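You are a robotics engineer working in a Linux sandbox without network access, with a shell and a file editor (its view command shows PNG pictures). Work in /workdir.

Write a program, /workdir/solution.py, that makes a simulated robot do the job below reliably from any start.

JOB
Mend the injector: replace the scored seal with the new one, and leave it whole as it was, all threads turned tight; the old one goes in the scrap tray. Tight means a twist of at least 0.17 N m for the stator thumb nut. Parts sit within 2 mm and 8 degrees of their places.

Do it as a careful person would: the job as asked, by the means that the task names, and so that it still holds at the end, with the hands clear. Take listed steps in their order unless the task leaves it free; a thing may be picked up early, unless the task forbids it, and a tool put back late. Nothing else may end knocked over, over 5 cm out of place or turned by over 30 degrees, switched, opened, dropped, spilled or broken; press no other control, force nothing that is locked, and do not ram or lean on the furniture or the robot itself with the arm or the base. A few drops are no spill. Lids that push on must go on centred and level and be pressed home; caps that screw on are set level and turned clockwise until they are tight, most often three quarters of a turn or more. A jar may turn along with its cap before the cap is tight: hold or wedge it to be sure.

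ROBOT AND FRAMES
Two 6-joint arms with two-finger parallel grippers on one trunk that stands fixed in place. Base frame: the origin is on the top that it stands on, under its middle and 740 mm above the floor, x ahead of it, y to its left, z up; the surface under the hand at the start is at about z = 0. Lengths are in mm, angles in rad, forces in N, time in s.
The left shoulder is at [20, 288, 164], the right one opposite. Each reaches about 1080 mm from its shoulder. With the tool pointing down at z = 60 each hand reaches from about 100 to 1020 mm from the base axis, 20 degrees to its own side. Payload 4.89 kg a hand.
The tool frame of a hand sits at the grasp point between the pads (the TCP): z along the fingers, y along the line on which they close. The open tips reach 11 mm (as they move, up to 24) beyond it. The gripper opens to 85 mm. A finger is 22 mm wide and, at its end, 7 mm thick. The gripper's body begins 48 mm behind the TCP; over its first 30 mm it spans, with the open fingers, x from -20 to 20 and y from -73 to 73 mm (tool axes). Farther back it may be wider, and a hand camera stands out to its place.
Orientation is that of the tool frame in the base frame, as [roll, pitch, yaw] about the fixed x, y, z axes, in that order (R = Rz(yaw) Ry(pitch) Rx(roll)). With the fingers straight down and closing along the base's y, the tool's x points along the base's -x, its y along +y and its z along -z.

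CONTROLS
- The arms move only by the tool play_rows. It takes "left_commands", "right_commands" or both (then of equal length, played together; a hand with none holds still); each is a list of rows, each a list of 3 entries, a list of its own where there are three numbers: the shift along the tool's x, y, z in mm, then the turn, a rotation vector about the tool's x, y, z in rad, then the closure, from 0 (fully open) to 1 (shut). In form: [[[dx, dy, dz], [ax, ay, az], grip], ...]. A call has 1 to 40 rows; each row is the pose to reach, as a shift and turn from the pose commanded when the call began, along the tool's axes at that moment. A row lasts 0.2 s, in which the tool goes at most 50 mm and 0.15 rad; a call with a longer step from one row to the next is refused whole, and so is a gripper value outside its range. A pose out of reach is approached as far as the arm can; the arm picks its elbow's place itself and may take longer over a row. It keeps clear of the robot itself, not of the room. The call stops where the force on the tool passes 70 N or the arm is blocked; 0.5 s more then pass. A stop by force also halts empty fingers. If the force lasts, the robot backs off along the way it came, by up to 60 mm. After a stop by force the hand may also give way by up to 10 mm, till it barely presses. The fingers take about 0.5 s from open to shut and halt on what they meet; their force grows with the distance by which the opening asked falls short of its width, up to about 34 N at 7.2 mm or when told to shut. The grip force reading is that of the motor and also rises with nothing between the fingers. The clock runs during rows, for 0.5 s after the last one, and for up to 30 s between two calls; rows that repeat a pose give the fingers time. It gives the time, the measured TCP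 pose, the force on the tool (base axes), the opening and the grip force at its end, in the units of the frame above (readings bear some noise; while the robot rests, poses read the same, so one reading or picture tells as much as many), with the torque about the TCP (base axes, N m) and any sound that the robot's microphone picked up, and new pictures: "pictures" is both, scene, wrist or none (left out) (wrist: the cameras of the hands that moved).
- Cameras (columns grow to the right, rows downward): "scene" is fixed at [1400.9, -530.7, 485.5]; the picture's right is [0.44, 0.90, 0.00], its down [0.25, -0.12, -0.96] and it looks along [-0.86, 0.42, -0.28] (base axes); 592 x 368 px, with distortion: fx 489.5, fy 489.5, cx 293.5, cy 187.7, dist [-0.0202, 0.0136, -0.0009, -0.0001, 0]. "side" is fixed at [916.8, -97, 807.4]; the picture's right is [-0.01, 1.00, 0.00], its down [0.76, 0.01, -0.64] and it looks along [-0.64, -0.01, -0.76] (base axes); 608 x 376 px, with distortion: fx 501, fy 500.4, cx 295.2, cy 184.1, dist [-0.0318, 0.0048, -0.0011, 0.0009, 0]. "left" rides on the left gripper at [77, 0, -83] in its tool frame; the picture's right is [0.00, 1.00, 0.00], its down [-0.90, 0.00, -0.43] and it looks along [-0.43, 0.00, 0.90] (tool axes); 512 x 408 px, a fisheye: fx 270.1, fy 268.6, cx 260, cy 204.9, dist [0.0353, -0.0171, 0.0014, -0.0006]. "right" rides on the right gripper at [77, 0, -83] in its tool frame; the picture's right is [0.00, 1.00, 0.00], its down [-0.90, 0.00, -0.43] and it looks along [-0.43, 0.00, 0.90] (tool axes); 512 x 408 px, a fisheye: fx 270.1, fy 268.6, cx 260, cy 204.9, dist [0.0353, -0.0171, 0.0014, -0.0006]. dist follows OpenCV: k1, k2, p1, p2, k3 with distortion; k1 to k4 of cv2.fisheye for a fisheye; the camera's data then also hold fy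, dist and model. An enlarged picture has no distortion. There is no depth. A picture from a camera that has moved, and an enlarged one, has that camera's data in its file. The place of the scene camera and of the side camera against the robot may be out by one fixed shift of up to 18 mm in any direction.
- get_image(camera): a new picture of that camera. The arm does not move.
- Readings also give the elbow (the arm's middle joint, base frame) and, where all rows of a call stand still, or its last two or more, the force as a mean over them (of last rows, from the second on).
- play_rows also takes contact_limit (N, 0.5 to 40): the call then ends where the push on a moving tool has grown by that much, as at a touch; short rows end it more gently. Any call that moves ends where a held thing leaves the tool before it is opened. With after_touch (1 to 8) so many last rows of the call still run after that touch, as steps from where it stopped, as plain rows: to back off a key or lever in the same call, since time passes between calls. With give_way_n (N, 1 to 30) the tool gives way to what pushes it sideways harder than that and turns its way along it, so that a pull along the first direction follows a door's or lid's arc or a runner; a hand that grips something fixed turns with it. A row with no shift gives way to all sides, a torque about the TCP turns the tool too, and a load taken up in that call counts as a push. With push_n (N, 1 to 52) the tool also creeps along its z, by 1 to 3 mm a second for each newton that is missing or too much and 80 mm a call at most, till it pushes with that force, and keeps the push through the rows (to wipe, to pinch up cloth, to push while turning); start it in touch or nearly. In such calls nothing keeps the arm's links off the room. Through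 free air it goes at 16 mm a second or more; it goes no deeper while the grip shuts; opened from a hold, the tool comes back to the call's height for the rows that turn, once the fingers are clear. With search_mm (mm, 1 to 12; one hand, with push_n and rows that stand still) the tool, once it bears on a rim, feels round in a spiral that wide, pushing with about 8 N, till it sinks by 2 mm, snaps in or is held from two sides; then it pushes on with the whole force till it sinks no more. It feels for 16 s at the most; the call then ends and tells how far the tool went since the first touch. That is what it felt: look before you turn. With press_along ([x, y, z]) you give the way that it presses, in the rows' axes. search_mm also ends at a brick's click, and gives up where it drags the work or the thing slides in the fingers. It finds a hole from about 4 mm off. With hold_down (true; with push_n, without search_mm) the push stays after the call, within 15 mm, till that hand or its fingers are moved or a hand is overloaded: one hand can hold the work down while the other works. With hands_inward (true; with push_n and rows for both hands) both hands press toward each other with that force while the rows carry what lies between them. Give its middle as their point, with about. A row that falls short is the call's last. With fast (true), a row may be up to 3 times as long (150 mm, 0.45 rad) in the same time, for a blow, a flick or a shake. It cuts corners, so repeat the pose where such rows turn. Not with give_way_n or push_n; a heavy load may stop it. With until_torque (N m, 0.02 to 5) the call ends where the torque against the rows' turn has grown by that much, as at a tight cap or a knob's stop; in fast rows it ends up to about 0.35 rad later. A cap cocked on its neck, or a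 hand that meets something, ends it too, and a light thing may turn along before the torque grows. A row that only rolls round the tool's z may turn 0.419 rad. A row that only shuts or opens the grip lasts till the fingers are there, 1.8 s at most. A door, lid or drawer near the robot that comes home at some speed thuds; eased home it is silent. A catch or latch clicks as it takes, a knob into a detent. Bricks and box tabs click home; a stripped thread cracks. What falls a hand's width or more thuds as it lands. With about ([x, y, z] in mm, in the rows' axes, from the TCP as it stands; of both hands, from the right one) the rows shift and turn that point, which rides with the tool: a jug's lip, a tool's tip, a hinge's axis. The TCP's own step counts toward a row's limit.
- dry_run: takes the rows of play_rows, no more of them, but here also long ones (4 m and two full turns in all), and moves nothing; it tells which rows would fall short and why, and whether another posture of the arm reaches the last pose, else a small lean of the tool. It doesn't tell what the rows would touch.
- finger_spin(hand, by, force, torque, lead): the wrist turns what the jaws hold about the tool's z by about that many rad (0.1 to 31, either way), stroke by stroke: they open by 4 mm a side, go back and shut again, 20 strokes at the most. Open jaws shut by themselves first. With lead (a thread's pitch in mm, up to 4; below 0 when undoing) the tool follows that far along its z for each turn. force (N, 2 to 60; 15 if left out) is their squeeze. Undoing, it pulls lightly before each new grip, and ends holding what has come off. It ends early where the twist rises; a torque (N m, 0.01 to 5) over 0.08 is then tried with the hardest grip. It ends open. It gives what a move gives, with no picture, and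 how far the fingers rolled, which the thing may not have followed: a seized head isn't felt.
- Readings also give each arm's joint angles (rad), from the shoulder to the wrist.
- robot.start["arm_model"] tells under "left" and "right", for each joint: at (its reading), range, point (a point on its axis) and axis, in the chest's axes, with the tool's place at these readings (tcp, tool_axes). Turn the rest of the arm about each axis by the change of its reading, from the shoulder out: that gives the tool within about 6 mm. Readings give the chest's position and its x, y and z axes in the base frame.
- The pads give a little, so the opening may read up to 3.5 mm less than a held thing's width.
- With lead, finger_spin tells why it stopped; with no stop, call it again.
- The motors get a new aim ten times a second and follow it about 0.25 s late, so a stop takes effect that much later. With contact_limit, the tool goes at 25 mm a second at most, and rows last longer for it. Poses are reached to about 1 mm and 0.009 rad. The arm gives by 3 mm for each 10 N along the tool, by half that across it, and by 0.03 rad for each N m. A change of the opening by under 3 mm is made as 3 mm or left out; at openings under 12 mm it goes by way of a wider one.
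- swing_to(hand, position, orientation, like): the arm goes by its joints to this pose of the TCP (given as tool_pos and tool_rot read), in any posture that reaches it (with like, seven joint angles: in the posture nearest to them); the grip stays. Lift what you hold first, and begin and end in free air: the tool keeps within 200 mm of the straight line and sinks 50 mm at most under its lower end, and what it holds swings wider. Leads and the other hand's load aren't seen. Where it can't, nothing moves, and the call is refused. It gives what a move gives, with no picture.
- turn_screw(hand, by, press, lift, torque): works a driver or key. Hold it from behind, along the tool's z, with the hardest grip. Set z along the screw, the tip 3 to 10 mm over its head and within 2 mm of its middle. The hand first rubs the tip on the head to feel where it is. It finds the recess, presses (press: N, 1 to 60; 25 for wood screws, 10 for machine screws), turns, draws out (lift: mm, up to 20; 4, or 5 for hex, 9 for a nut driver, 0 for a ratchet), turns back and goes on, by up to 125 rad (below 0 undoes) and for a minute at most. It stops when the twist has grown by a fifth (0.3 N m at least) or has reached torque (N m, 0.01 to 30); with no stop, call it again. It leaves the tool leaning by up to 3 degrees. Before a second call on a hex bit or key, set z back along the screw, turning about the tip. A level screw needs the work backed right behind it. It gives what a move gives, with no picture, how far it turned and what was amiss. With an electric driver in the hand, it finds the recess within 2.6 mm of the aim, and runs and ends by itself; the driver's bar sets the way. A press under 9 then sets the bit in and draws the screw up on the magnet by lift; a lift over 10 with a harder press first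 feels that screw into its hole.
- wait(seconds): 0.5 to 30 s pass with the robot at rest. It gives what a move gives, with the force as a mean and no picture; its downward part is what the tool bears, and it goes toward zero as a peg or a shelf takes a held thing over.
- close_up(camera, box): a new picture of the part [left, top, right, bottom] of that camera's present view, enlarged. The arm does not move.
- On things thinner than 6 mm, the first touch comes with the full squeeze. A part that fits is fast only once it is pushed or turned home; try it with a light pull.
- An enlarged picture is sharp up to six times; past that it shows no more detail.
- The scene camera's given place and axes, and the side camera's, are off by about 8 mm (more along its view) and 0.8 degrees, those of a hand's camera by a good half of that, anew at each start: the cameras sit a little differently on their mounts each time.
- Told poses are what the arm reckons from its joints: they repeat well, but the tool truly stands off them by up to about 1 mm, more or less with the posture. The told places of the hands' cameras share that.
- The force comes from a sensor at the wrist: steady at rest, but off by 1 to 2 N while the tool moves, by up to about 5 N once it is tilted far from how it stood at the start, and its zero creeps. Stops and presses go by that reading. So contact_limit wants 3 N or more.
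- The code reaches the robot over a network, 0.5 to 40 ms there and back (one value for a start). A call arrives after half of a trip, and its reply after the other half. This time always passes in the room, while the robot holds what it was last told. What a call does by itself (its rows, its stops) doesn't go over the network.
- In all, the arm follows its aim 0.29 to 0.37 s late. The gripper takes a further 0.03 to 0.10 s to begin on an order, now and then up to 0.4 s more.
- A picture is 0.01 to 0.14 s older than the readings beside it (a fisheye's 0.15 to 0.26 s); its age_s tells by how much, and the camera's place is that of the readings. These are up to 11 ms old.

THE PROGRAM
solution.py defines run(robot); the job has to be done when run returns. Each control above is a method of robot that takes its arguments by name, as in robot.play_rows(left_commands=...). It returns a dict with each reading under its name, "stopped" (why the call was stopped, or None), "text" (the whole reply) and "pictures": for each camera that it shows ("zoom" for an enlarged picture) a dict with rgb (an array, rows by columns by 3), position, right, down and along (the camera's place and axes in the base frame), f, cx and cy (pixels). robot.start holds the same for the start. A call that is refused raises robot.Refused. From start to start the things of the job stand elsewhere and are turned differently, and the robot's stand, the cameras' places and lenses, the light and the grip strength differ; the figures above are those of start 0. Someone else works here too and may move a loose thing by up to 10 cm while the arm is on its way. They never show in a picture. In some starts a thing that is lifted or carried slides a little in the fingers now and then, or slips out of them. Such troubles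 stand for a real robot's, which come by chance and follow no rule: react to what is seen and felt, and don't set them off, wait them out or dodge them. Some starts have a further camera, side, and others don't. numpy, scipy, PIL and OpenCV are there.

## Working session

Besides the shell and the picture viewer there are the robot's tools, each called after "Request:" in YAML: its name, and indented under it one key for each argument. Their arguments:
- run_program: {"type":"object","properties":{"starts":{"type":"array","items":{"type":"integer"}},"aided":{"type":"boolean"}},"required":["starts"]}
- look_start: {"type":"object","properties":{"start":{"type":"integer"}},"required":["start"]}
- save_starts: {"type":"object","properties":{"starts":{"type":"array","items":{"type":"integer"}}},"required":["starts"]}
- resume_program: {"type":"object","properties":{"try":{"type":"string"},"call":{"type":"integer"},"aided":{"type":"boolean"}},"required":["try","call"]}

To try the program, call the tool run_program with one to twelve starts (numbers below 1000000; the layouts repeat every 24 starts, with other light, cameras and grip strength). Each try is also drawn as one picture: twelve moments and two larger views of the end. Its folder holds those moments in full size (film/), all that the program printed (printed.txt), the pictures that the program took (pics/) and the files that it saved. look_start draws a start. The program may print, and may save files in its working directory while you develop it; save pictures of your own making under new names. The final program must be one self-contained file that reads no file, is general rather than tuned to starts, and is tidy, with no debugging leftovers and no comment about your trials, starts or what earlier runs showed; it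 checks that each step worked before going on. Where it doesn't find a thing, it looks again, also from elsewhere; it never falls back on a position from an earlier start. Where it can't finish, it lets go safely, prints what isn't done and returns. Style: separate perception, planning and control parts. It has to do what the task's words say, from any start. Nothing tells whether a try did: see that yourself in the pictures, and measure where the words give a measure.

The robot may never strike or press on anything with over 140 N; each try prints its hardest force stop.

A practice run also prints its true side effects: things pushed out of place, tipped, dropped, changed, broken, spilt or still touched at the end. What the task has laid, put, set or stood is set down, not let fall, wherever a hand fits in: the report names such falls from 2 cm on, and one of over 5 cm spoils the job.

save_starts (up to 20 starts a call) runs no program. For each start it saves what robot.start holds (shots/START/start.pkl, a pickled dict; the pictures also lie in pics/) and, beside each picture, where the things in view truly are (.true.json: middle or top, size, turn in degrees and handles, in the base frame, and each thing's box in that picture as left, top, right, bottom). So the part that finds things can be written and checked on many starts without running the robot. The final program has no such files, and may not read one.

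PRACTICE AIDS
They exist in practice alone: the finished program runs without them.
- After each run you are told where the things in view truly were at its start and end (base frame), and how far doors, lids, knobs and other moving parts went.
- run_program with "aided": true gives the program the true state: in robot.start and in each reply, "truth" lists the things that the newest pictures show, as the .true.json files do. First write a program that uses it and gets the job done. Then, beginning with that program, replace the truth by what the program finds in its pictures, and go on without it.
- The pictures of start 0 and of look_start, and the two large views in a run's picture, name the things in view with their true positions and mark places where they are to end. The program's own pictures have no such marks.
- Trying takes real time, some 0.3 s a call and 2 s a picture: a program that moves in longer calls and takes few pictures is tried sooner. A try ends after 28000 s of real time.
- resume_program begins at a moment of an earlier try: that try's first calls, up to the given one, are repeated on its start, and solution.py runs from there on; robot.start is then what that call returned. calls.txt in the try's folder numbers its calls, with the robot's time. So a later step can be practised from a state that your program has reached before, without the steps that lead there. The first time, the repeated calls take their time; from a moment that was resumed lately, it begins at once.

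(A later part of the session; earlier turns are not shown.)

```bash
cd /workdir && cat src/f_job.py | sed -n 420,720p; cat src/e_control.py
```

```text
                if tries_left < TRIES - 1:
                    self.recover()
                return step(*arguments)
            except Mishap as mishap:
                if not tries_left:
                    raise
                print(f"Trying again: {mishap}.")

    def survey(self):
        """Finds the things from above, and chooses the arm that can reach them all."""
        views = []
        for veer in (0.0, 0.9, -0.9):
            for side, hand in self.hands.items():
                hand.move(*survey_path(side, hand.aim, veer))
            for hand in self.hands.values():
                picture = hand.wide_view()
                views.append((picture, self.robot_mask(picture)))
            pictures = [picture for picture, _ in views]
            injectors = self.spot(pictures, INJECTOR_LOOK, 1.1, TURN)
            trays = self.spot(pictures, TRAY_LOOK, 0.7, TURN / 2)
            if injectors and trays:
                break
        else:
            raise Mishap("the injector or the scrap tray isn't to be seen")
        self.injector, self.tray = injectors[0], trays[0]
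        self.leaflet = find_leaflet(views, self.injector)
        self.table = Table(pictures)
        seals = self.spot(pictures, NEW_SEAL.look, 0.8)
        self.new_seal.place = seals[0] if seals else self.uncover_seal()
        loose = [(NEW_SEAL, self.new_seal.place)]
        self.make_room(lambda space: job_room(space, self.injector, self.tray, loose))

    def uncover_seal(self):
        """Looks for the new seal from all round with each arm in turn."""
        for side in SIDES:
            over = rolled(side, [*self.injector[:2], 340.0])
            self.make_room(lambda space: space.clearance(over), [side])
            for place in self.search(self.injector, NEW_SEAL.look, 0.75):
                return place
        raise Mishap("the new seal isn't to be seen")

    def calibrate_camera(self):
        """Finds how the camera sits on the working hand, from views of the injector all round."""
        hand, known = self.hand, self.injector
        hand.jaws(NEW_SEAL.gape)
        middle = middle_yaw(hand.side, known)
        yaws = middle + np.linspace(1, -1, 4) * np.copysign(2.4, hand.aim[3] - middle)
        for guess in itertools.chain([known], self.search(known, INJECTOR_LOOK, 1.1, TURN)):
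            picture = self.look_at("injector", guess, NUT_TOP, 90, yaws[0], height=260.0)
            fix, fit = measure(picture, INJECTOR_MARKS, guess, 0.0, 40, free=True, tolerance=0.3)
            if fit > 0.6:
                break
        else:
            raise Mishap("the injector isn't to be seen")
        self.injector, sightings = fix[:3], []
        for yaw, height, setback in zip(yaws, (165, 210, 165, 200), (0, 50, 40, -25)):
            picture = self.look_at("injector", self.injector, NUT_TOP, 60, yaw,
                                   height=height, setbacks=(setback, 0.0))
            fix, fit = measure(picture, INJECTOR_MARKS, self.injector, 0.0, 24, free=True)
            if fit < 0.6:
                raise Mishap("the injector isn't clearly seen")
            sightings.append((picture, fix))
        mount, place, error = calibrate(sightings, INJECTOR_MARKS, 0.0)
        if error > 0.5:
            raise Mishap("the views of the injector don't agree")
        hand.mount, self.injector = mount, place

    # ---- Taking apart

    def strokes_at(self, nut):
        """The range of yaw in which the hand can turn a nut."""
        point = at_height(self.seat_of(nut), NUT_FOOT + NUT.hold)
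        yaws = stroke_range(self.space_at_injector(NUT.gape), point)
        if yaws is None:
            raise Mishap(f"there is no room to turn the {nut.name}")
        return yaws

    def remove_nut(self, nut):
        if nut.state != "fitted":
            return
        self.sight_injector()
        hand, nut.place = self.hand, self.seat_of(nut)
        low, high = self.strokes_at(nut)
        yaw = np.clip(hand.aim[3], low, high - PUSH)
        pose = np.r_[nut.place[:2], NUT_FOOT + NUT.hold, yaw, 0.0]
        self.close_on(nut, [pose], NUT.width)
        hand.wind(("roll", yaw + PUSH), step=PUSH_STEP)
        turns, stroke = 0.0, (high - low) / TURN
        while turns < 2 * THREAD_TURNS:
            rise = min(PITCH * stroke, pose[2] + PITCH * (THREAD_TURNS + 1) - hand.aim[2])
            hand.wind(("jaws", NUT.gape), ("roll", low), ("jaws", NUT.width - 4.4),
                      ("rise", rise), ("roll", high))
            turns += stroke
            if turns > THREAD_TURNS:
                height = hand.aim[2]
                hand.jaws(NUT.width - 10)
                if not hand.feel(height + 12, 6.0):
                    break
                hand.strain(height)
        else:
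            raise Mishap(f"the {nut.name} doesn't come off")
        self.take(nut)
        self.withdraw()
        self.set_aside()

    def pull_off(self, part, force):
        """Takes up a part that sits on the injector's axis."""
        self.sight_injector()
        part.place, kind = self.injector, part.kind
        poses = grip_poses(self.hand.side, kind, part.place, part.seat[2])
        rooms = self.space_at_injector(kind.gape).shaft(poses)
        self.close_on(part, ranked(poses, rooms, self.hand.aim[3]), kind.width)
        self.take(part)
        self.lift(STUD_TOP + kind.hold + 6, force)

    def remove_stator(self):
        if self.stator.state == "fitted":
            self.pull_off(self.stator, 18.0)
            self.set_aside()

    def scrap_old_seal(self):
        seal = self.old_seal
        if seal.state == "fitted":
            self.pull_off(seal, 40.0)
        else:
            seal.state = "lost"
            try:
                self.seize(seal, self.locate(seal), 40.0)
            except Mishap:
                self.let_go()
                if not seal_in_tray(self.sight_tray(), self.tray):
                    raise
                print("The old seal can't be picked up again, and stays as it lies in the tray.")
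                return
        self.sight_tray()
        self.lower(tray_spots(self.tray), TRAY_FLOOR, self.space().without("tray"))
        if not seal_in_tray(self.sight_tray(), self.tray):
            raise Mishap("the old seal isn't in the scrap tray")

    # ---- Putting together

    def seat_yaw(self, period):
        """The yaw at which the held part can go on the injector's axis."""
        poses = self.grip.poses(self.hand.side, self.injector, self.held.seat[2], period)
        poses = ranked(poses, self.space_at_injector().shaft(poses), self.hand.aim[3])
        if not poses:
            raise Mishap(f"there is no room to fit the {self.held.name}")
        return poses[0][3]

    def mate(self, yaw, entry, depth, force):
        """Lowers the held part over pins whose tips are at the height entry, feeling for the way.

        It is on once it has gone past the tips by the depth.
        """
        hand, part, taken = self.hand, self.held, self.grip
        place = self.seat_of(part)
        hand.move(self.travel([self.grip.pose(place, NUT_TOP + 4, yaw)]))
        for nudge in NUDGES:
            if not (self.check_grip() and self.grip.level
                    and np.abs(self.grip.offset - taken.offset).max() < 2.5):
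                raise Mishap(f"the {part.name} has slid in the fingers")
            pose = self.grip.pose(place[:2] + nudge, entry, yaw + taken.twist - self.grip.twist)
            hand.settle(raised(pose, hand.aim[2]))
            if not hand.feel(pose[2] - entry + part.seat[2] - 6, force):
                raise Mishap(f"the {part.name} has missed its seat")
            if hand.pose[2] < pose[2] - depth:
                return
            if hand.feel(max(hand.pose[2], pose[2]) + 5, 12.0):
                break
        raise Mishap(f"the {part.name} doesn't go on")

    def is_home(self, part):
        """Whether a part is down on its seat; a raised one looks larger and farther off."""
        place, top = self.seat_of(part), part.seat[2] + part.kind.height
        picture = self.look_at("injector", place, top, 24, height=155.0, setbacks=(0.0, 30.0))
        marks = PORT_MARKS if part is self.stator else part.kind.marks
        fix, fit = measure(picture, marks, place, top, 8, free=part.kind is not NUT)
        seen, due = np.linalg.norm([fix[:2], place[:2]] - picture.position[:2], axis=1)
        return fit > 0.6 and fix[3] < top + 1.8 and seen < due + 1.8

    def fit_new_seal(self):
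        seal = self.new_seal
        if seal.state != "fitted":
            self.pick(seal)
            self.sight_injector(self.seat_yaw(THIRD))
            self.mate(self.seat_yaw(THIRD), PIN_TOP, 0.6, 5.0)
            self.hand.press(10.0)
            self.release("fitted")
            self.withdraw()
        self.press_seal()
        if not self.is_home(seal):
            self.pull_off(seal, 40.0)
            raise Mishap("the new seal isn't home")

    def press_seal(self):
        """Pushes the new seal down on its pins with the tips of the shut fingers."""
        hand = self.hand
        poses = grip_poses(hand.side, NEW_SEAL, self.injector, ROTOR_TOP)
        poses[:, :3] = at_height(self.injector, ROTOR_TOP + SEAL_HEIGHT + SHUT_REACH)
        pose = self.travel(ranked(poses, self.space_at_injector().shaft(poses), hand.aim[3]))
        hand.jaws(0.0)
        hand.settle(raised(pose, STUD_TOP + 28))
        hand.feel(pose[2] - 4, 5.0)
        hand.press(42.0)
        self.withdraw()
        hand.jaws(NEW_SEAL.gape)

    def fit_stator(self):
        stator = self.stator
        if stator.state != "fitted":
            seats = grip_poses(self.hand.side, STATOR, self.injector, BODY_TOP)
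            self.pick(stator, self.space_at_injector(STATOR.gape).shaft(seats))
            self.sight_injector(self.seat_yaw(TURN))
            self.mate(self.seat_yaw(TURN), STUD_TOP, STUD_TOP - BODY_TOP - 10, 10.0)
            self.release("fitted")
            self.withdraw()
        if not self.is_home(stator):
            self.pull_off(stator, 18.0)
            raise Mishap("the stator isn't home")

    def fit_nut(self, nut):
        hand, thread_start = self.hand, NUT_FOOT + PITCH * (THREAD_TURNS + 0.5)
        if nut.state == "loose":
            self.pick(nut)
        self.sight_injector()
        low, high = self.strokes_at(nut)
        yaw = np.clip(hand.aim[3], low, high)
        if self.held:
            self.mate(yaw, STUD_TOP, 4.0, 9.0)
            self.release("fitted")
            free_turns = THREAD_TURNS
        else:
            nut.place, free_turns = self.seat_of(nut), 0.0
            self.close_on(nut, [np.r_[nut.place[:2], thread_start + NUT.hold, yaw, 0.0]], NUT.width)
        turns, stroke = 0.0, (high - low) / TURN
        while turns < 2 * THREAD_TURNS:
            rise = max(-PITCH * stroke, NUT_FOOT + NUT.hold - 0.5 - hand.aim[2])
            hand.wind(("jaws", NUT.gape), ("roll", high), ("jaws", NUT.width - 4.4), ("rise", rise))
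            turns += stroke
            step = ROLL_STEP if turns < free_turns + 0.1 else 0.16
            if hand.wind(("roll", low), step=step, torque=SNUG_TORQUE) and self.tighten(low, high):
                hand.jaws(NUT.gape)
                self.withdraw()
                if self.is_home(nut):
                    return
                break
        self.let_go()
        self.remove_nut(nut)
        raise Mishap(f"the {nut.name} doesn't go down tight")

    def tighten(self, low, high):
        """Turns a snug nut with the hardest grip till it has twice withstood the torque.

        Each push begins with open jaws, so that the torque is counted from zero, and asks for
        a little less than the last, in case the fingers slip.
        """
        hand, withstood = self.hand, 0
        for torque in np.linspace(TIGHT_TORQUE, ENOUGH_TORQUE, 8):
            yaw = hand.aim[3] if hand.aim[3] > low + PUSH else min(hand.aim[3] + TURN / 4, high)
            hand.wind(("jaws", NUT.gape), ("roll", yaw))
            stopped = hand.wind(("jaws", NUT.width - 10), ("roll", yaw - PUSH),
                                step=PUSH_STEP, torque=torque)
            withstood = withstood + 1 if stopped and yaw - hand.aim[3] < 0.12 else 0
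            if withstood == 2:
                return True
        return False

    def stand_clear(self):
        """Leaves the hand empty and well above the work."""
        self.let_go()
        for height in (300.0, 260.0, 220.0):
            pose = raised(self.hand.aim, height)
            if self.space().shaft(self.hand.aim, height) > 0 and self.hand.can_reach([pose]):
                return self.hand.move(pose)


def run(robot):
    job = Job(robot)
    steps = list(job.steps())
    try:
        while steps:
            _, step, arguments = steps[0]
            job.attempt(step, arguments)
            steps.pop(0)
        print("The injector is mended, and the old seal is in the scrap tray.")
    except (Mishap, robot.Refused) as trouble:
        print(f"Giving up: {trouble}. Not done: {'; '.join(name for name, *_ in steps)}.")
    try:
        job.stand_clear()
    except (Mishap, robot.Refused) as trouble:
        print(f"The hand isn't clear: {trouble}.")
# ======================================================================================
# Control
# ======================================================================================

MAX_ROWS, ROLL_STEP = 40, 0.415
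SIDE_GIVE = 0.12    # mm for each newton


class Mishap(Exception):
    """A step didn't go as meant; it may be tried again."""


class Hand:
    """One arm with its gripper and its camera."""

    def __init__(self, robot, side):
        self.robot, self.side, self.reply = robot, side, robot.start
        self.opening = FULL_OPENING
        self.mount, self.table = np.zeros(6), None
        self.lens = robot.start["pictures"][side]
        self.lens_tool = self.pose[:3], self.axes
        self.aim, self.aim_axes = self.pose, self.axes

    def _told(self, name):
        return np.array(self.reply[f"{self.side}_{name}"], float)

    @property
    def axes(self):
        return Rotation.from_euler("xyz", self._told("tool_rot")).as_matrix()

    @property
    def pose(self):
        axes = self.axes
        pose = np.r_[self._told("tool_pos"), np.arctan2(axes[0, 1], -axes[1, 1]),
                     np.arctan2(-axes[2, 0], -axes[2, 2])]
        roll = -SIDES[self.side] * self._told("joint angles")[-1]
        pose[3] += TURN * np.round((roll - Posture(self.side, pose).roll[0]) / TURN)
        return pose

    @property
    def width(self):
        return float(self._told("grip_width"))

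    @property
    def holds(self):
        """Whether the fingers are squeezing something."""
        return self.width > self.opening + 2.5

    def _commands(self, rows):
        return {f"{self.side}_commands": [
            [[float(v) for v in shift], [float(v) for v in turn], float(1 - opening / FULL_OPENING)]
            for shift, turn, opening in rows]}

    def _rows(self, poses):
        """A row for each pose, with turns that run on past half a turn."""
        rows, turn, to_tool = [], np.zeros(3), self.aim_axes.T
        for pose in poses:
            short = Rotation.from_matrix(to_tool @ tool_axes(pose)).as_rotvec()
            long = short * (1 - TURN / max(np.linalg.norm(short), 1e-9))
            turn = short if np.linalg.norm(short - turn) <= np.linalg.norm(long - turn) else long
            rows.append((to_tool @ (pose[:3] - self.aim[:3]), turn, self.opening))
        return rows

    def _play(self, rows, **options):
        """Plays rows of (shift, turn, opening); gives the reason if the call was stopped."""
        self.reply = self.robot.play_rows(**self._commands(rows), **options)
        return self.reply["stopped"]

    def _follow(self, poses, **options):
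        """Goes through poses, a row for each; gives the reason if it was stopped."""
        while len(poses):
            near = [abs(pose[3] - self.aim[3]) < 2.0 for pose in poses[:MAX_ROWS]]
            count = (near + [False]).index(False)
            batch, poses = poses[:count], poses[count:]
            stopped = self._play(self._rows(batch), **options)
            self.aim, self.aim_axes = np.array(batch[-1]), tool_axes(batch[-1])
            if stopped and "on the row's line" in stopped:
                self.aim[2] = self.pose[2]
            elif stopped:
                self.aim, self.aim_axes = self.pose, self.axes
            if stopped:
                return stopped
        return None

    def move(self, *corners, opening=None):
        """Goes through free air along straight lines, and comes to rest."""
        self.opening = self.opening if opening is None else opening
        poses = densify([self.aim, *corners], 36.0, 0.12)
        eased = [(self.aim + poses[0]) / 2, *poses, poses[-1]]
        stopped = self._follow(eased)
        error = self.pose - corners[-1]
        if stopped or np.linalg.norm(error[:3]) > 6 or np.linalg.norm(error[3:]) > 0.06:
            self.aim, self.aim_axes = self.pose, self.axes
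            raise Mishap(f"the {self.side} hand didn't get there: {stopped or 'it fell short'}")

    def settle(self, pose):
        """Goes to a nearby pose as exactly as the arm can."""
        self.move(pose)
        for _ in range(2):
            error = (self.pose - pose)[:2]
            if np.linalg.norm(error) < 0.5:
                break
            self.aim[:2] += 0.7 * error
            self.move(pose)

    def feel(self, height, force, step=2.0):
        """Goes straight up or down to a height; tells whether a push of that force stopped it."""
        goal = np.r_[self.aim[:2], height, self.aim[3:]]
        stopped = self._follow(densify([self.aim, goal], step), contact_limit=force)
        if stopped and "on the row's line" not in stopped:
            raise Mishap(stopped)
        return bool(stopped)

    def strain(self, height, aside=(0.0, 0.0)):
        """Aims up or down at a height, against whatever resists."""
        goal = np.r_[self.aim[:2] + aside, height, self.aim[3:]]
        stopped = self._follow([*densify([self.aim, goal], 1.5), goal, goal])
        if stopped:
            raise Mishap(stopped)

    def press(self, force):
        """Pushes down with a force, giving way to the sides, and eases off again."""
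        for _ in range(10):
            push = self._told("ft_force")
            if push[2] > force:
                break
            self.strain(self.aim[2] - 3, SIDE_GIVE * push[:2] * (np.linalg.norm(push[:2]) > 3))
        self.strain(self.pose[2])

    def jaws(self, opening):
        self.opening = opening
        self._play([(np.zeros(3), np.zeros(3), opening)])

    def wind(self, *stages, step=ROLL_STEP, torque=None):
        """Works about the fingers' axis in one call; tells whether the torque stopped it.

        Each stage is ("jaws", opening), ("roll", yaw) or ("rise", distance).
        """
        rows, yaw, rise = [], self.aim[3], 0.0
        for action, value in stages:
            yaws = [yaw]
            if action == "jaws":
                self.opening = value
            elif action == "rise":
                rise += value
            else:
                yaws = [*np.linspace(yaw, value, int(abs(value - yaw) / step) + 2)[1:], value]
                yaw = value
            rows += [((0, 0, -rise), (0, 0, self.aim[3] - y), self.opening) for y in yaws]
        stopped = self._play(rows, **({"until_torque": torque} if torque else {}))
        if stopped:
            self.aim, self.aim_axes = self.pose, self.axes
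            if "torque grew" not in stopped:
                raise Mishap(stopped)
        else:
            self.aim_axes = self.aim_axes @ turned(self.aim[3] - yaw)
            self.aim = np.r_[self.aim[:2], self.aim[2] + rise, yaw, self.aim[4]]
        return bool(stopped)

    def can_reach(self, corners):
        """Whether the robot itself finds a path within its reach."""
        poses = densify([self.aim, *corners], 60.0, 0.4)
        poses = poses[np.linspace(0, len(poses) - 1, min(len(poses), MAX_ROWS)).astype(int)]
        return "fall short" not in self.robot.dry_run(**self._commands(self._rows(poses)))["text"]

    def wide_view(self):
        shot = self.robot.get_image(camera=self.side)["pictures"][self.side]
        picture = Picture(shot, self.mount, self.table)
        self.table = picture.table
        return picture

    def close_view(self, target, radius):
        """An enlarged picture of what lies within a radius of a point."""
        then_tcp, then_axes = self.lens_tool
        points = np.asarray(target) + circle(radius, 0.0)
        points = (points - self.pose[:3]) @ self.axes @ then_axes.T + then_tcp
        pixels = Picture(self.lens, self.mount, self.table).project(points)
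        size = np.array(self.lens["rgb"].shape[1::-1])
        half = np.clip(np.ptp(pixels, axis=0).max() / 2, 43, size.min() / 2)
        centre = np.clip((pixels.min(axis=0) + pixels.max(axis=0)) / 2, half, size - half)
        box = [int(v) for v in (*(centre - half), *(centre + half))]
        shot = self.robot.close_up(camera=self.side, box=box)["pictures"]["zoom"]
        return Picture(shot, self.mount, self.table)
```

View /workdir/runs/038_start114/film.png

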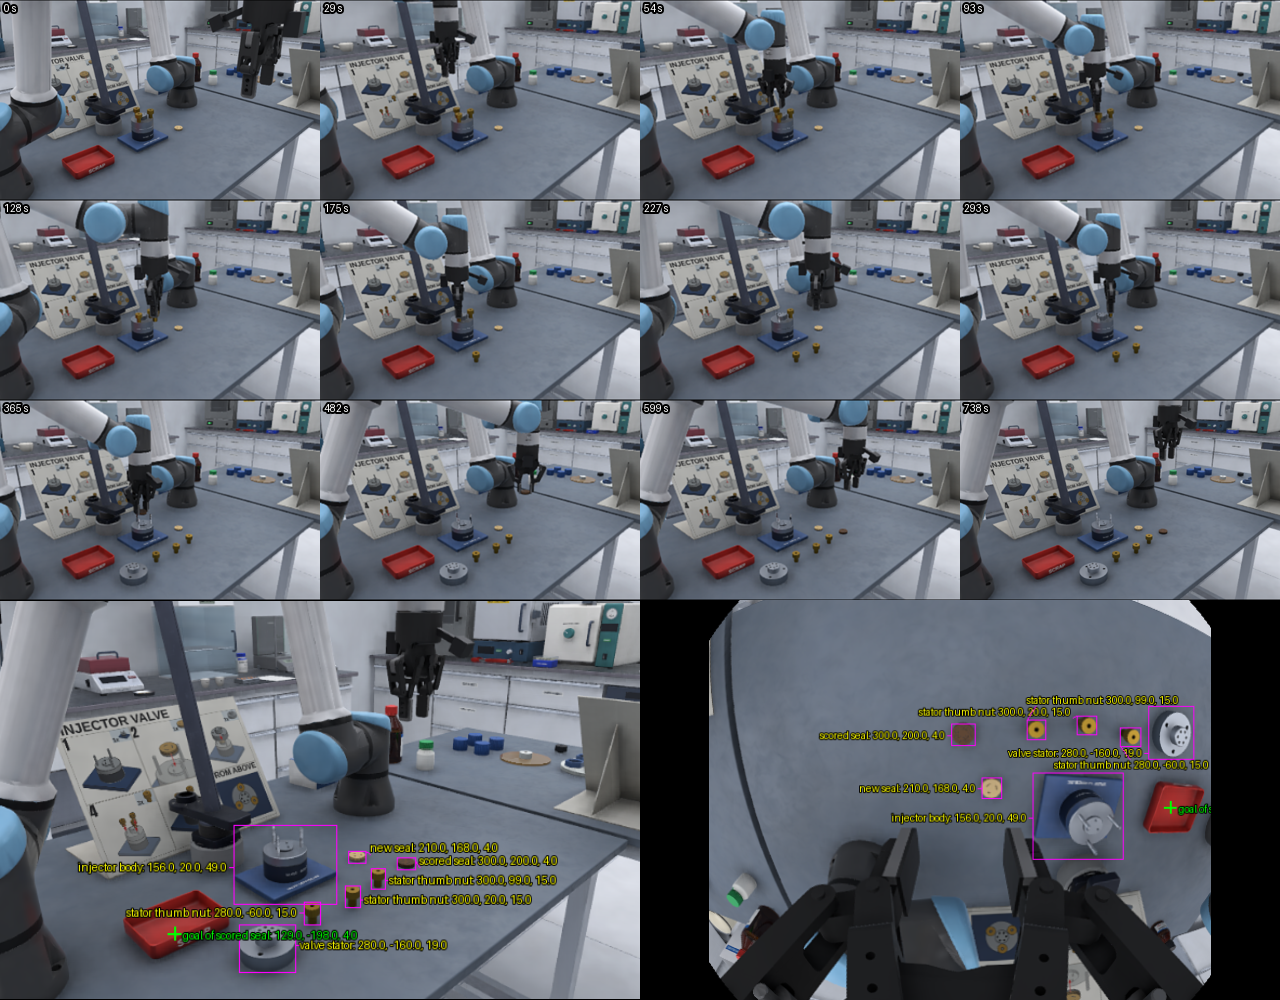

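```bash
cd /workdir && ls -d runs/*_start{18,42,66,90,114} 2>/dev/null; cat src/a_model.py; cat tools/faults.py | head -80
```

```text
runs/016_start42
runs/020_start42
runs/021_start42
runs/026_start42
runs/027_start66
runs/034_start90
runs/038_start114
"""Replace the rotor seal of the injector valve.

The parts of this file, in order: dimensions and geometry, perception (pictures in, places out),
planning (places in, poses and paths out), control (poses in, robot calls out) and the job.

Lengths are in mm and angles in rad, in the base frame. A *place* is (x, y, angle) of an upright
thing. A *pose* of a hand is (x, y, z, yaw, lean): yaw is the bearing of the tool's x axis, the
camera's side, and lean turns the fingers from straight down about the line on which they close.
"""
import contextlib
import itertools
from collections import namedtuple

import cv2
import numpy as np
from scipy import ndimage
from scipy.optimize import least_squares
from scipy.spatial.transform import Rotation

# ======================================================================================
# Dimensions and geometry
# ======================================================================================

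TURN = 2 * np.pi
THIRD = TURN / 3

JIG_HALF, JIG_TOP = (71.8, 57.8), 12.0
BODY_RADIUS, FACE_RADIUS, BODY_TOP = 39.0, 38.2, 62.0
STUD_CIRCLE, STUD_RADIUS, STUD_TOP = 30.0, 3.0, 98.0
ROTOR_TOP, PIN_TOP = 67.0, 71.0
SEAL_RADIUS, SEAL_HEIGHT = 16.0, 9.0
SCORE_CIRCLES, SCORE_WIDTH = (4.8, 10.8, 12.85), 0.52
GROOVE_CIRCLE, GROOVE_WIDTH, GROOVE_SPAN = 7.96, 1.3, TURN / 6
STATOR_HEIGHT, FLANGE_HEIGHT, BOSS_RADIUS = 38.0, 22.0, 16.8
PORT_CIRCLE, PORT_RADIUS = 10.5, 2.6
NUT_RADIUS, NUT_HEIGHT, BORE_RADIUS, PITCH = 12.0, 30.0, 3.45, 1.0
STEM_RADIUS, STEM_HEIGHT = 7.0, 18.0
STATOR_TOP = BODY_TOP + STATOR_HEIGHT
NUT_FOOT = BODY_TOP + FLANGE_HEIGHT
NUT_TOP = NUT_FOOT + NUT_HEIGHT
TRAY_HALF, TRAY_FLOOR, TRAY_TOP = (65.0, 50.0), 4.0, 26.0
LEAFLET_HALF, LEAFLET_RIDGE = (210.0, 96.0), (55.0, 265.0)

SIDES = {"left": -1.0, "right": 1.0}
ARM_BASE = {"left": np.array([60.0, 420.0, 164.0]), "right": np.array([60.0, -420.0, 164.0])}
UPPER_ARM, FOREARM, WRIST_OFFSET, WRIST_LINK, TOOL_LENGTH = 425.0, 392.0, 134.0, 100.0, 242.0
ROLL_LIMIT = 2.88
FULL_OPENING, PAD_HALF_WIDTH, PAD_THICKNESS = 85.0, 11.0, 7.0
FINGER_REACH, SHUT_REACH = 22.6, 23.4   # of the tips beyond the TCP: half open, and shut
CAMERA_OFFSET = np.array([77.0, 0.0, -83.0])
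# The camera and the box opposite it, as balls (x, y, z, radius) in the tool's frame.
CAMERA_BALLS = [(80, y, -97, 17) for y in (-7, 7)]
BOX_BALLS = [(-39, y, z, 15) for y in (-8, 8) for z in (-109, -91)]
UP = np.array([0.0, 0.0, 1.0])


def wrap(angle, period=TURN):
    """The equivalent of the angle that is nearest to zero."""
    return (angle + period / 2) % period - period / 2


def bearing(angle):
    """Unit vectors in the plane."""
    return np.stack([np.cos(angle), np.sin(angle)], axis=-1)


def ring(centre, radius, count, phase=0.0):
    """Points evenly spaced on a circle."""
    return np.asarray(centre)[:2] + radius * bearing(phase + TURN * np.arange(count) / count)


def at_height(xy, z):
    """Points of the plane, lifted to a height."""
    xy = np.asarray(xy, float)[..., :2]
    return np.concatenate([xy, np.broadcast_to(z, xy.shape[:-1])[..., None]], axis=-1)


def turned(angle):
    """The rotation about the vertical."""
    cos, sin = np.cos(angle), np.sin(angle)
    return np.array([[cos, -sin, 0.0], [sin, cos, 0.0], [0.0, 0.0, 1.0]])


def placed(points, place):
    """Points of a thing's own frame, in the base frame."""
    return np.asarray(points, float) @ turned(place[2]).T + at_height(place, 0.0)


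def grid(centre, half, step):
    """A square grid of points in the plane, indexed by row (y) and column (x)."""
    ticks = step * np.arange(-round(half / step), round(half / step) + 1)
    return np.stack(np.meshgrid(centre[0] + ticks, centre[1] + ticks), axis=-1)


def stud_angle(injector, index=0):
    """The bearing of a stud from the injector's axis."""
    return injector[2] + TURN / 4 + index * THIRD


def tool_axes(pose):
    """The tool's axes, as columns, for one pose or many."""
    pose = np.asarray(pose, float)
    ahead = at_height(bearing(pose[..., 3]), 0.0)
    cos, sin = np.cos(pose[..., 4:5]), np.sin(pose[..., 4:5])
    return np.stack([cos * ahead - sin * UP, np.cross(ahead, UP), -sin * ahead - cos * UP], -1)


def other_side(side):
    return "right" if side == "left" else "left"


def heading_of(side, wrist):
    """The bearing of the arm's plane when its wrist stands over a point."""
    away = np.asarray(wrist)[..., :2] - ARM_BASE[side][:2]
    distance = np.maximum(np.linalg.norm(away, axis=-1), WRIST_OFFSET)
    offset = SIDES[side] * np.arcsin(WRIST_OFFSET / distance)
    return np.arctan2(away[..., 1], away[..., 0]) - offset


def middle_yaw(side, xy):
    """The yaw in the middle of the wrist's range, for fingers that point down at xy."""
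    return heading_of(side, xy) + np.pi


def pose_of(side, stance):
    """The pose for a stance: heading, slopes of upper arm and forearm, yaw from heading, lean."""
    heading, upper, fore, twist, lean = stance
    ahead, aside, _ = turned(heading).T
    pose = np.array([0.0, 0.0, 0.0, heading + np.pi + twist, lean])
    fingers = tool_axes(pose)[:, 2]
    link = np.cross(fingers, aside)
    out, rise = UPPER_ARM * bearing(upper) + FOREARM * bearing(fore)
    pose[:3] = (ARM_BASE[side] + out * ahead + rise * UP + SIDES[side] * WRIST_OFFSET * aside
                + WRIST_LINK * link / np.linalg.norm(link) + TOOL_LENGTH * fingers)
    return pose


class Posture:
    """The arm, elbow up, at each of a number of poses."""

    def __init__(self, side, poses):
        poses = np.atleast_2d(poses)
        self.tcp, self.axes = poses[:, :3], tool_axes(poses)
        base, fingers = ARM_BASE[side], self.axes[..., 2]
        wrist = self.tcp - TOOL_LENGTH * fingers
        heading = heading_of(side, wrist)
        ahead = at_height(bearing(heading), 0.0)
        link = np.cross(fingers, np.cross(UP, ahead))
        off_axis = np.linalg.norm(link, axis=-1)
        link /= off_axis[:, None] + 1e-9
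        bend = wrist - WRIST_LINK * link
        out, rise = np.sum((bend - base) * ahead, axis=-1), bend[:, 2] - base[2]
        span = np.hypot(out, rise)
        spread = (UPPER_ARM ** 2 + span ** 2 - FOREARM ** 2) / (2 * UPPER_ARM * span)
        slope = (np.arctan2(rise, out) + np.arccos(np.clip(spread, -1, 1)))[:, None]
        elbow = base + UPPER_ARM * (np.cos(slope) * ahead + np.sin(slope) * UP)

        roll = np.arctan2(-np.sum(link * self.axes[..., 1], -1),
                          -np.sum(link * self.axes[..., 0], -1))
        wound = poses[:, 3] - heading - np.pi
        self.roll = wound + wrap(roll - wound)
        fore = np.arctan2((bend - elbow)[:, 2], np.sum((bend - elbow) * ahead, axis=-1))
        self.stance = np.stack([heading, slope[:, 0], fore, wound, poses[:, 4]], axis=-1)
        self.reachable = ((span > 130) & (span < 800) & (off_axis > 0.3) & (slope[:, 0] < 2.7)
                          & (np.linalg.norm((wrist - base)[:, :2], axis=-1) > 175))

        aside = SIDES[side] * np.cross(UP, ahead)
        shoulder = np.broadcast_to(base, elbow.shape)
        self.links = [  # as capsules: one end, the other end, radius
            (shoulder - 130 * UP, shoulder + 20 * UP, 66),
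            (shoulder + 38 * aside, shoulder + 158 * aside, 60),
            (shoulder + 138 * aside, elbow + 138 * aside, 50),
            (elbow + 147 * aside, elbow + 27 * aside, 55),
            (elbow + 7 * aside, bend - 127 * aside, 40),
            (bend - 147 * aside, bend, 42),
            (bend - 10 * link, wrist + 10 * link, 42),
            (wrist - 20 * fingers, self.tcp - 88 * fingers, 40)]

    def arm_balls(self):
        """Balls that fill the links: centres, radii and the link of each."""
        counts = (3, 4, 9, 3, 10, 4, 4, 5)
        centres = [np.linspace(a, b, n, axis=1) for (a, b, _), n in zip(self.links, counts)]
        link = np.repeat(np.arange(len(counts)), counts)
        return np.concatenate(centres, axis=1), np.array([r for *_, r in self.links])[link], link

    def hand_balls(self, opening, load=()):
        """Balls that fill the hand, its camera first, and a load: centres and radii."""
        finger = [(0, opening / 2 + 6, -10, 13), (0, opening / 2 + 14, -32, 17),
                  (0, 0.3 * opening + 28, -60, 21)]
        finger += itertools.product(np.linspace(-PAD_HALF_WIDTH, PAD_HALF_WIDTH, 5),
                                    opening / 2 + np.linspace(0, PAD_THICKNESS, 3),
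                                    (FINGER_REACH, 8), (0,))
        fingers = [(x, way * y, z, radius) for x, y, z, radius in finger for way in (-1, 1)]
        balls = np.array([*CAMERA_BALLS, *BOX_BALLS, *fingers, *load], float)
        return self.tcp[:, None] + balls[:, :3] @ self.axes.transpose(0, 2, 1), balls[:, 3]


"usage: faults.py '{start:[names]}' -> builds solution.py with dev.py and the fault table"
import sys,os,pickle;sys.path.insert(0,'/workdir/tools')
from ld import *
F=dict(nutlift=lambda n,z,*a:('withdraw<remove_nut',n,z,*a),nutdown=lambda n,z,*a:('lower<set_aside<remove_nut',n,z,*a),
 nutpick=lambda n,z,*a:('withdraw<pick<fit_nut',n,z,*a),nutmate=lambda n,z,*a:('mate<fit_nut',n,z,*a),nutway=lambda n:('travel<lower<set_aside<remove_nut',n,0),
 stlift=lambda z,*a:('pull_off<remove_stator',1,z,*a),stdown=lambda z,*a:('lower<set_aside<remove_stator',1,z,*a),stmate=lambda z,*a:('mate<fit_stator',1,z,*a),
 oldlift=lambda z,*a:('pull_off<scrap',1,z,*a),olddown=lambda z,*a:('lower<scrap',1,z,*a),oldway=lambda:('travel<sight_tray<scrap',1,0),
 newpick=lambda z,*a:('withdraw<pick<fit_new',1,z,*a),newmate=lambda z,*a:('mate<fit_new',1,z,*a),newway=lambda:('sight_injector<fit_new',1,0))
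T=[]
for s,fs in eval(sys.argv[1] if len(sys.argv)>1 else '{}',F).items():
    r=survey(s)[3] if s>=24 else pickle.load(open(f'/workdir/shots/{s}/start.pkl','rb'))
    T.append((list(r['left_tool_pos'])+list(r['right_tool_pos']),fs))
os.system('/workdir/tools/build.sh dev.py');open('/workdir/solution.py','a').write('_FAULTS = %r\n'%T)
```

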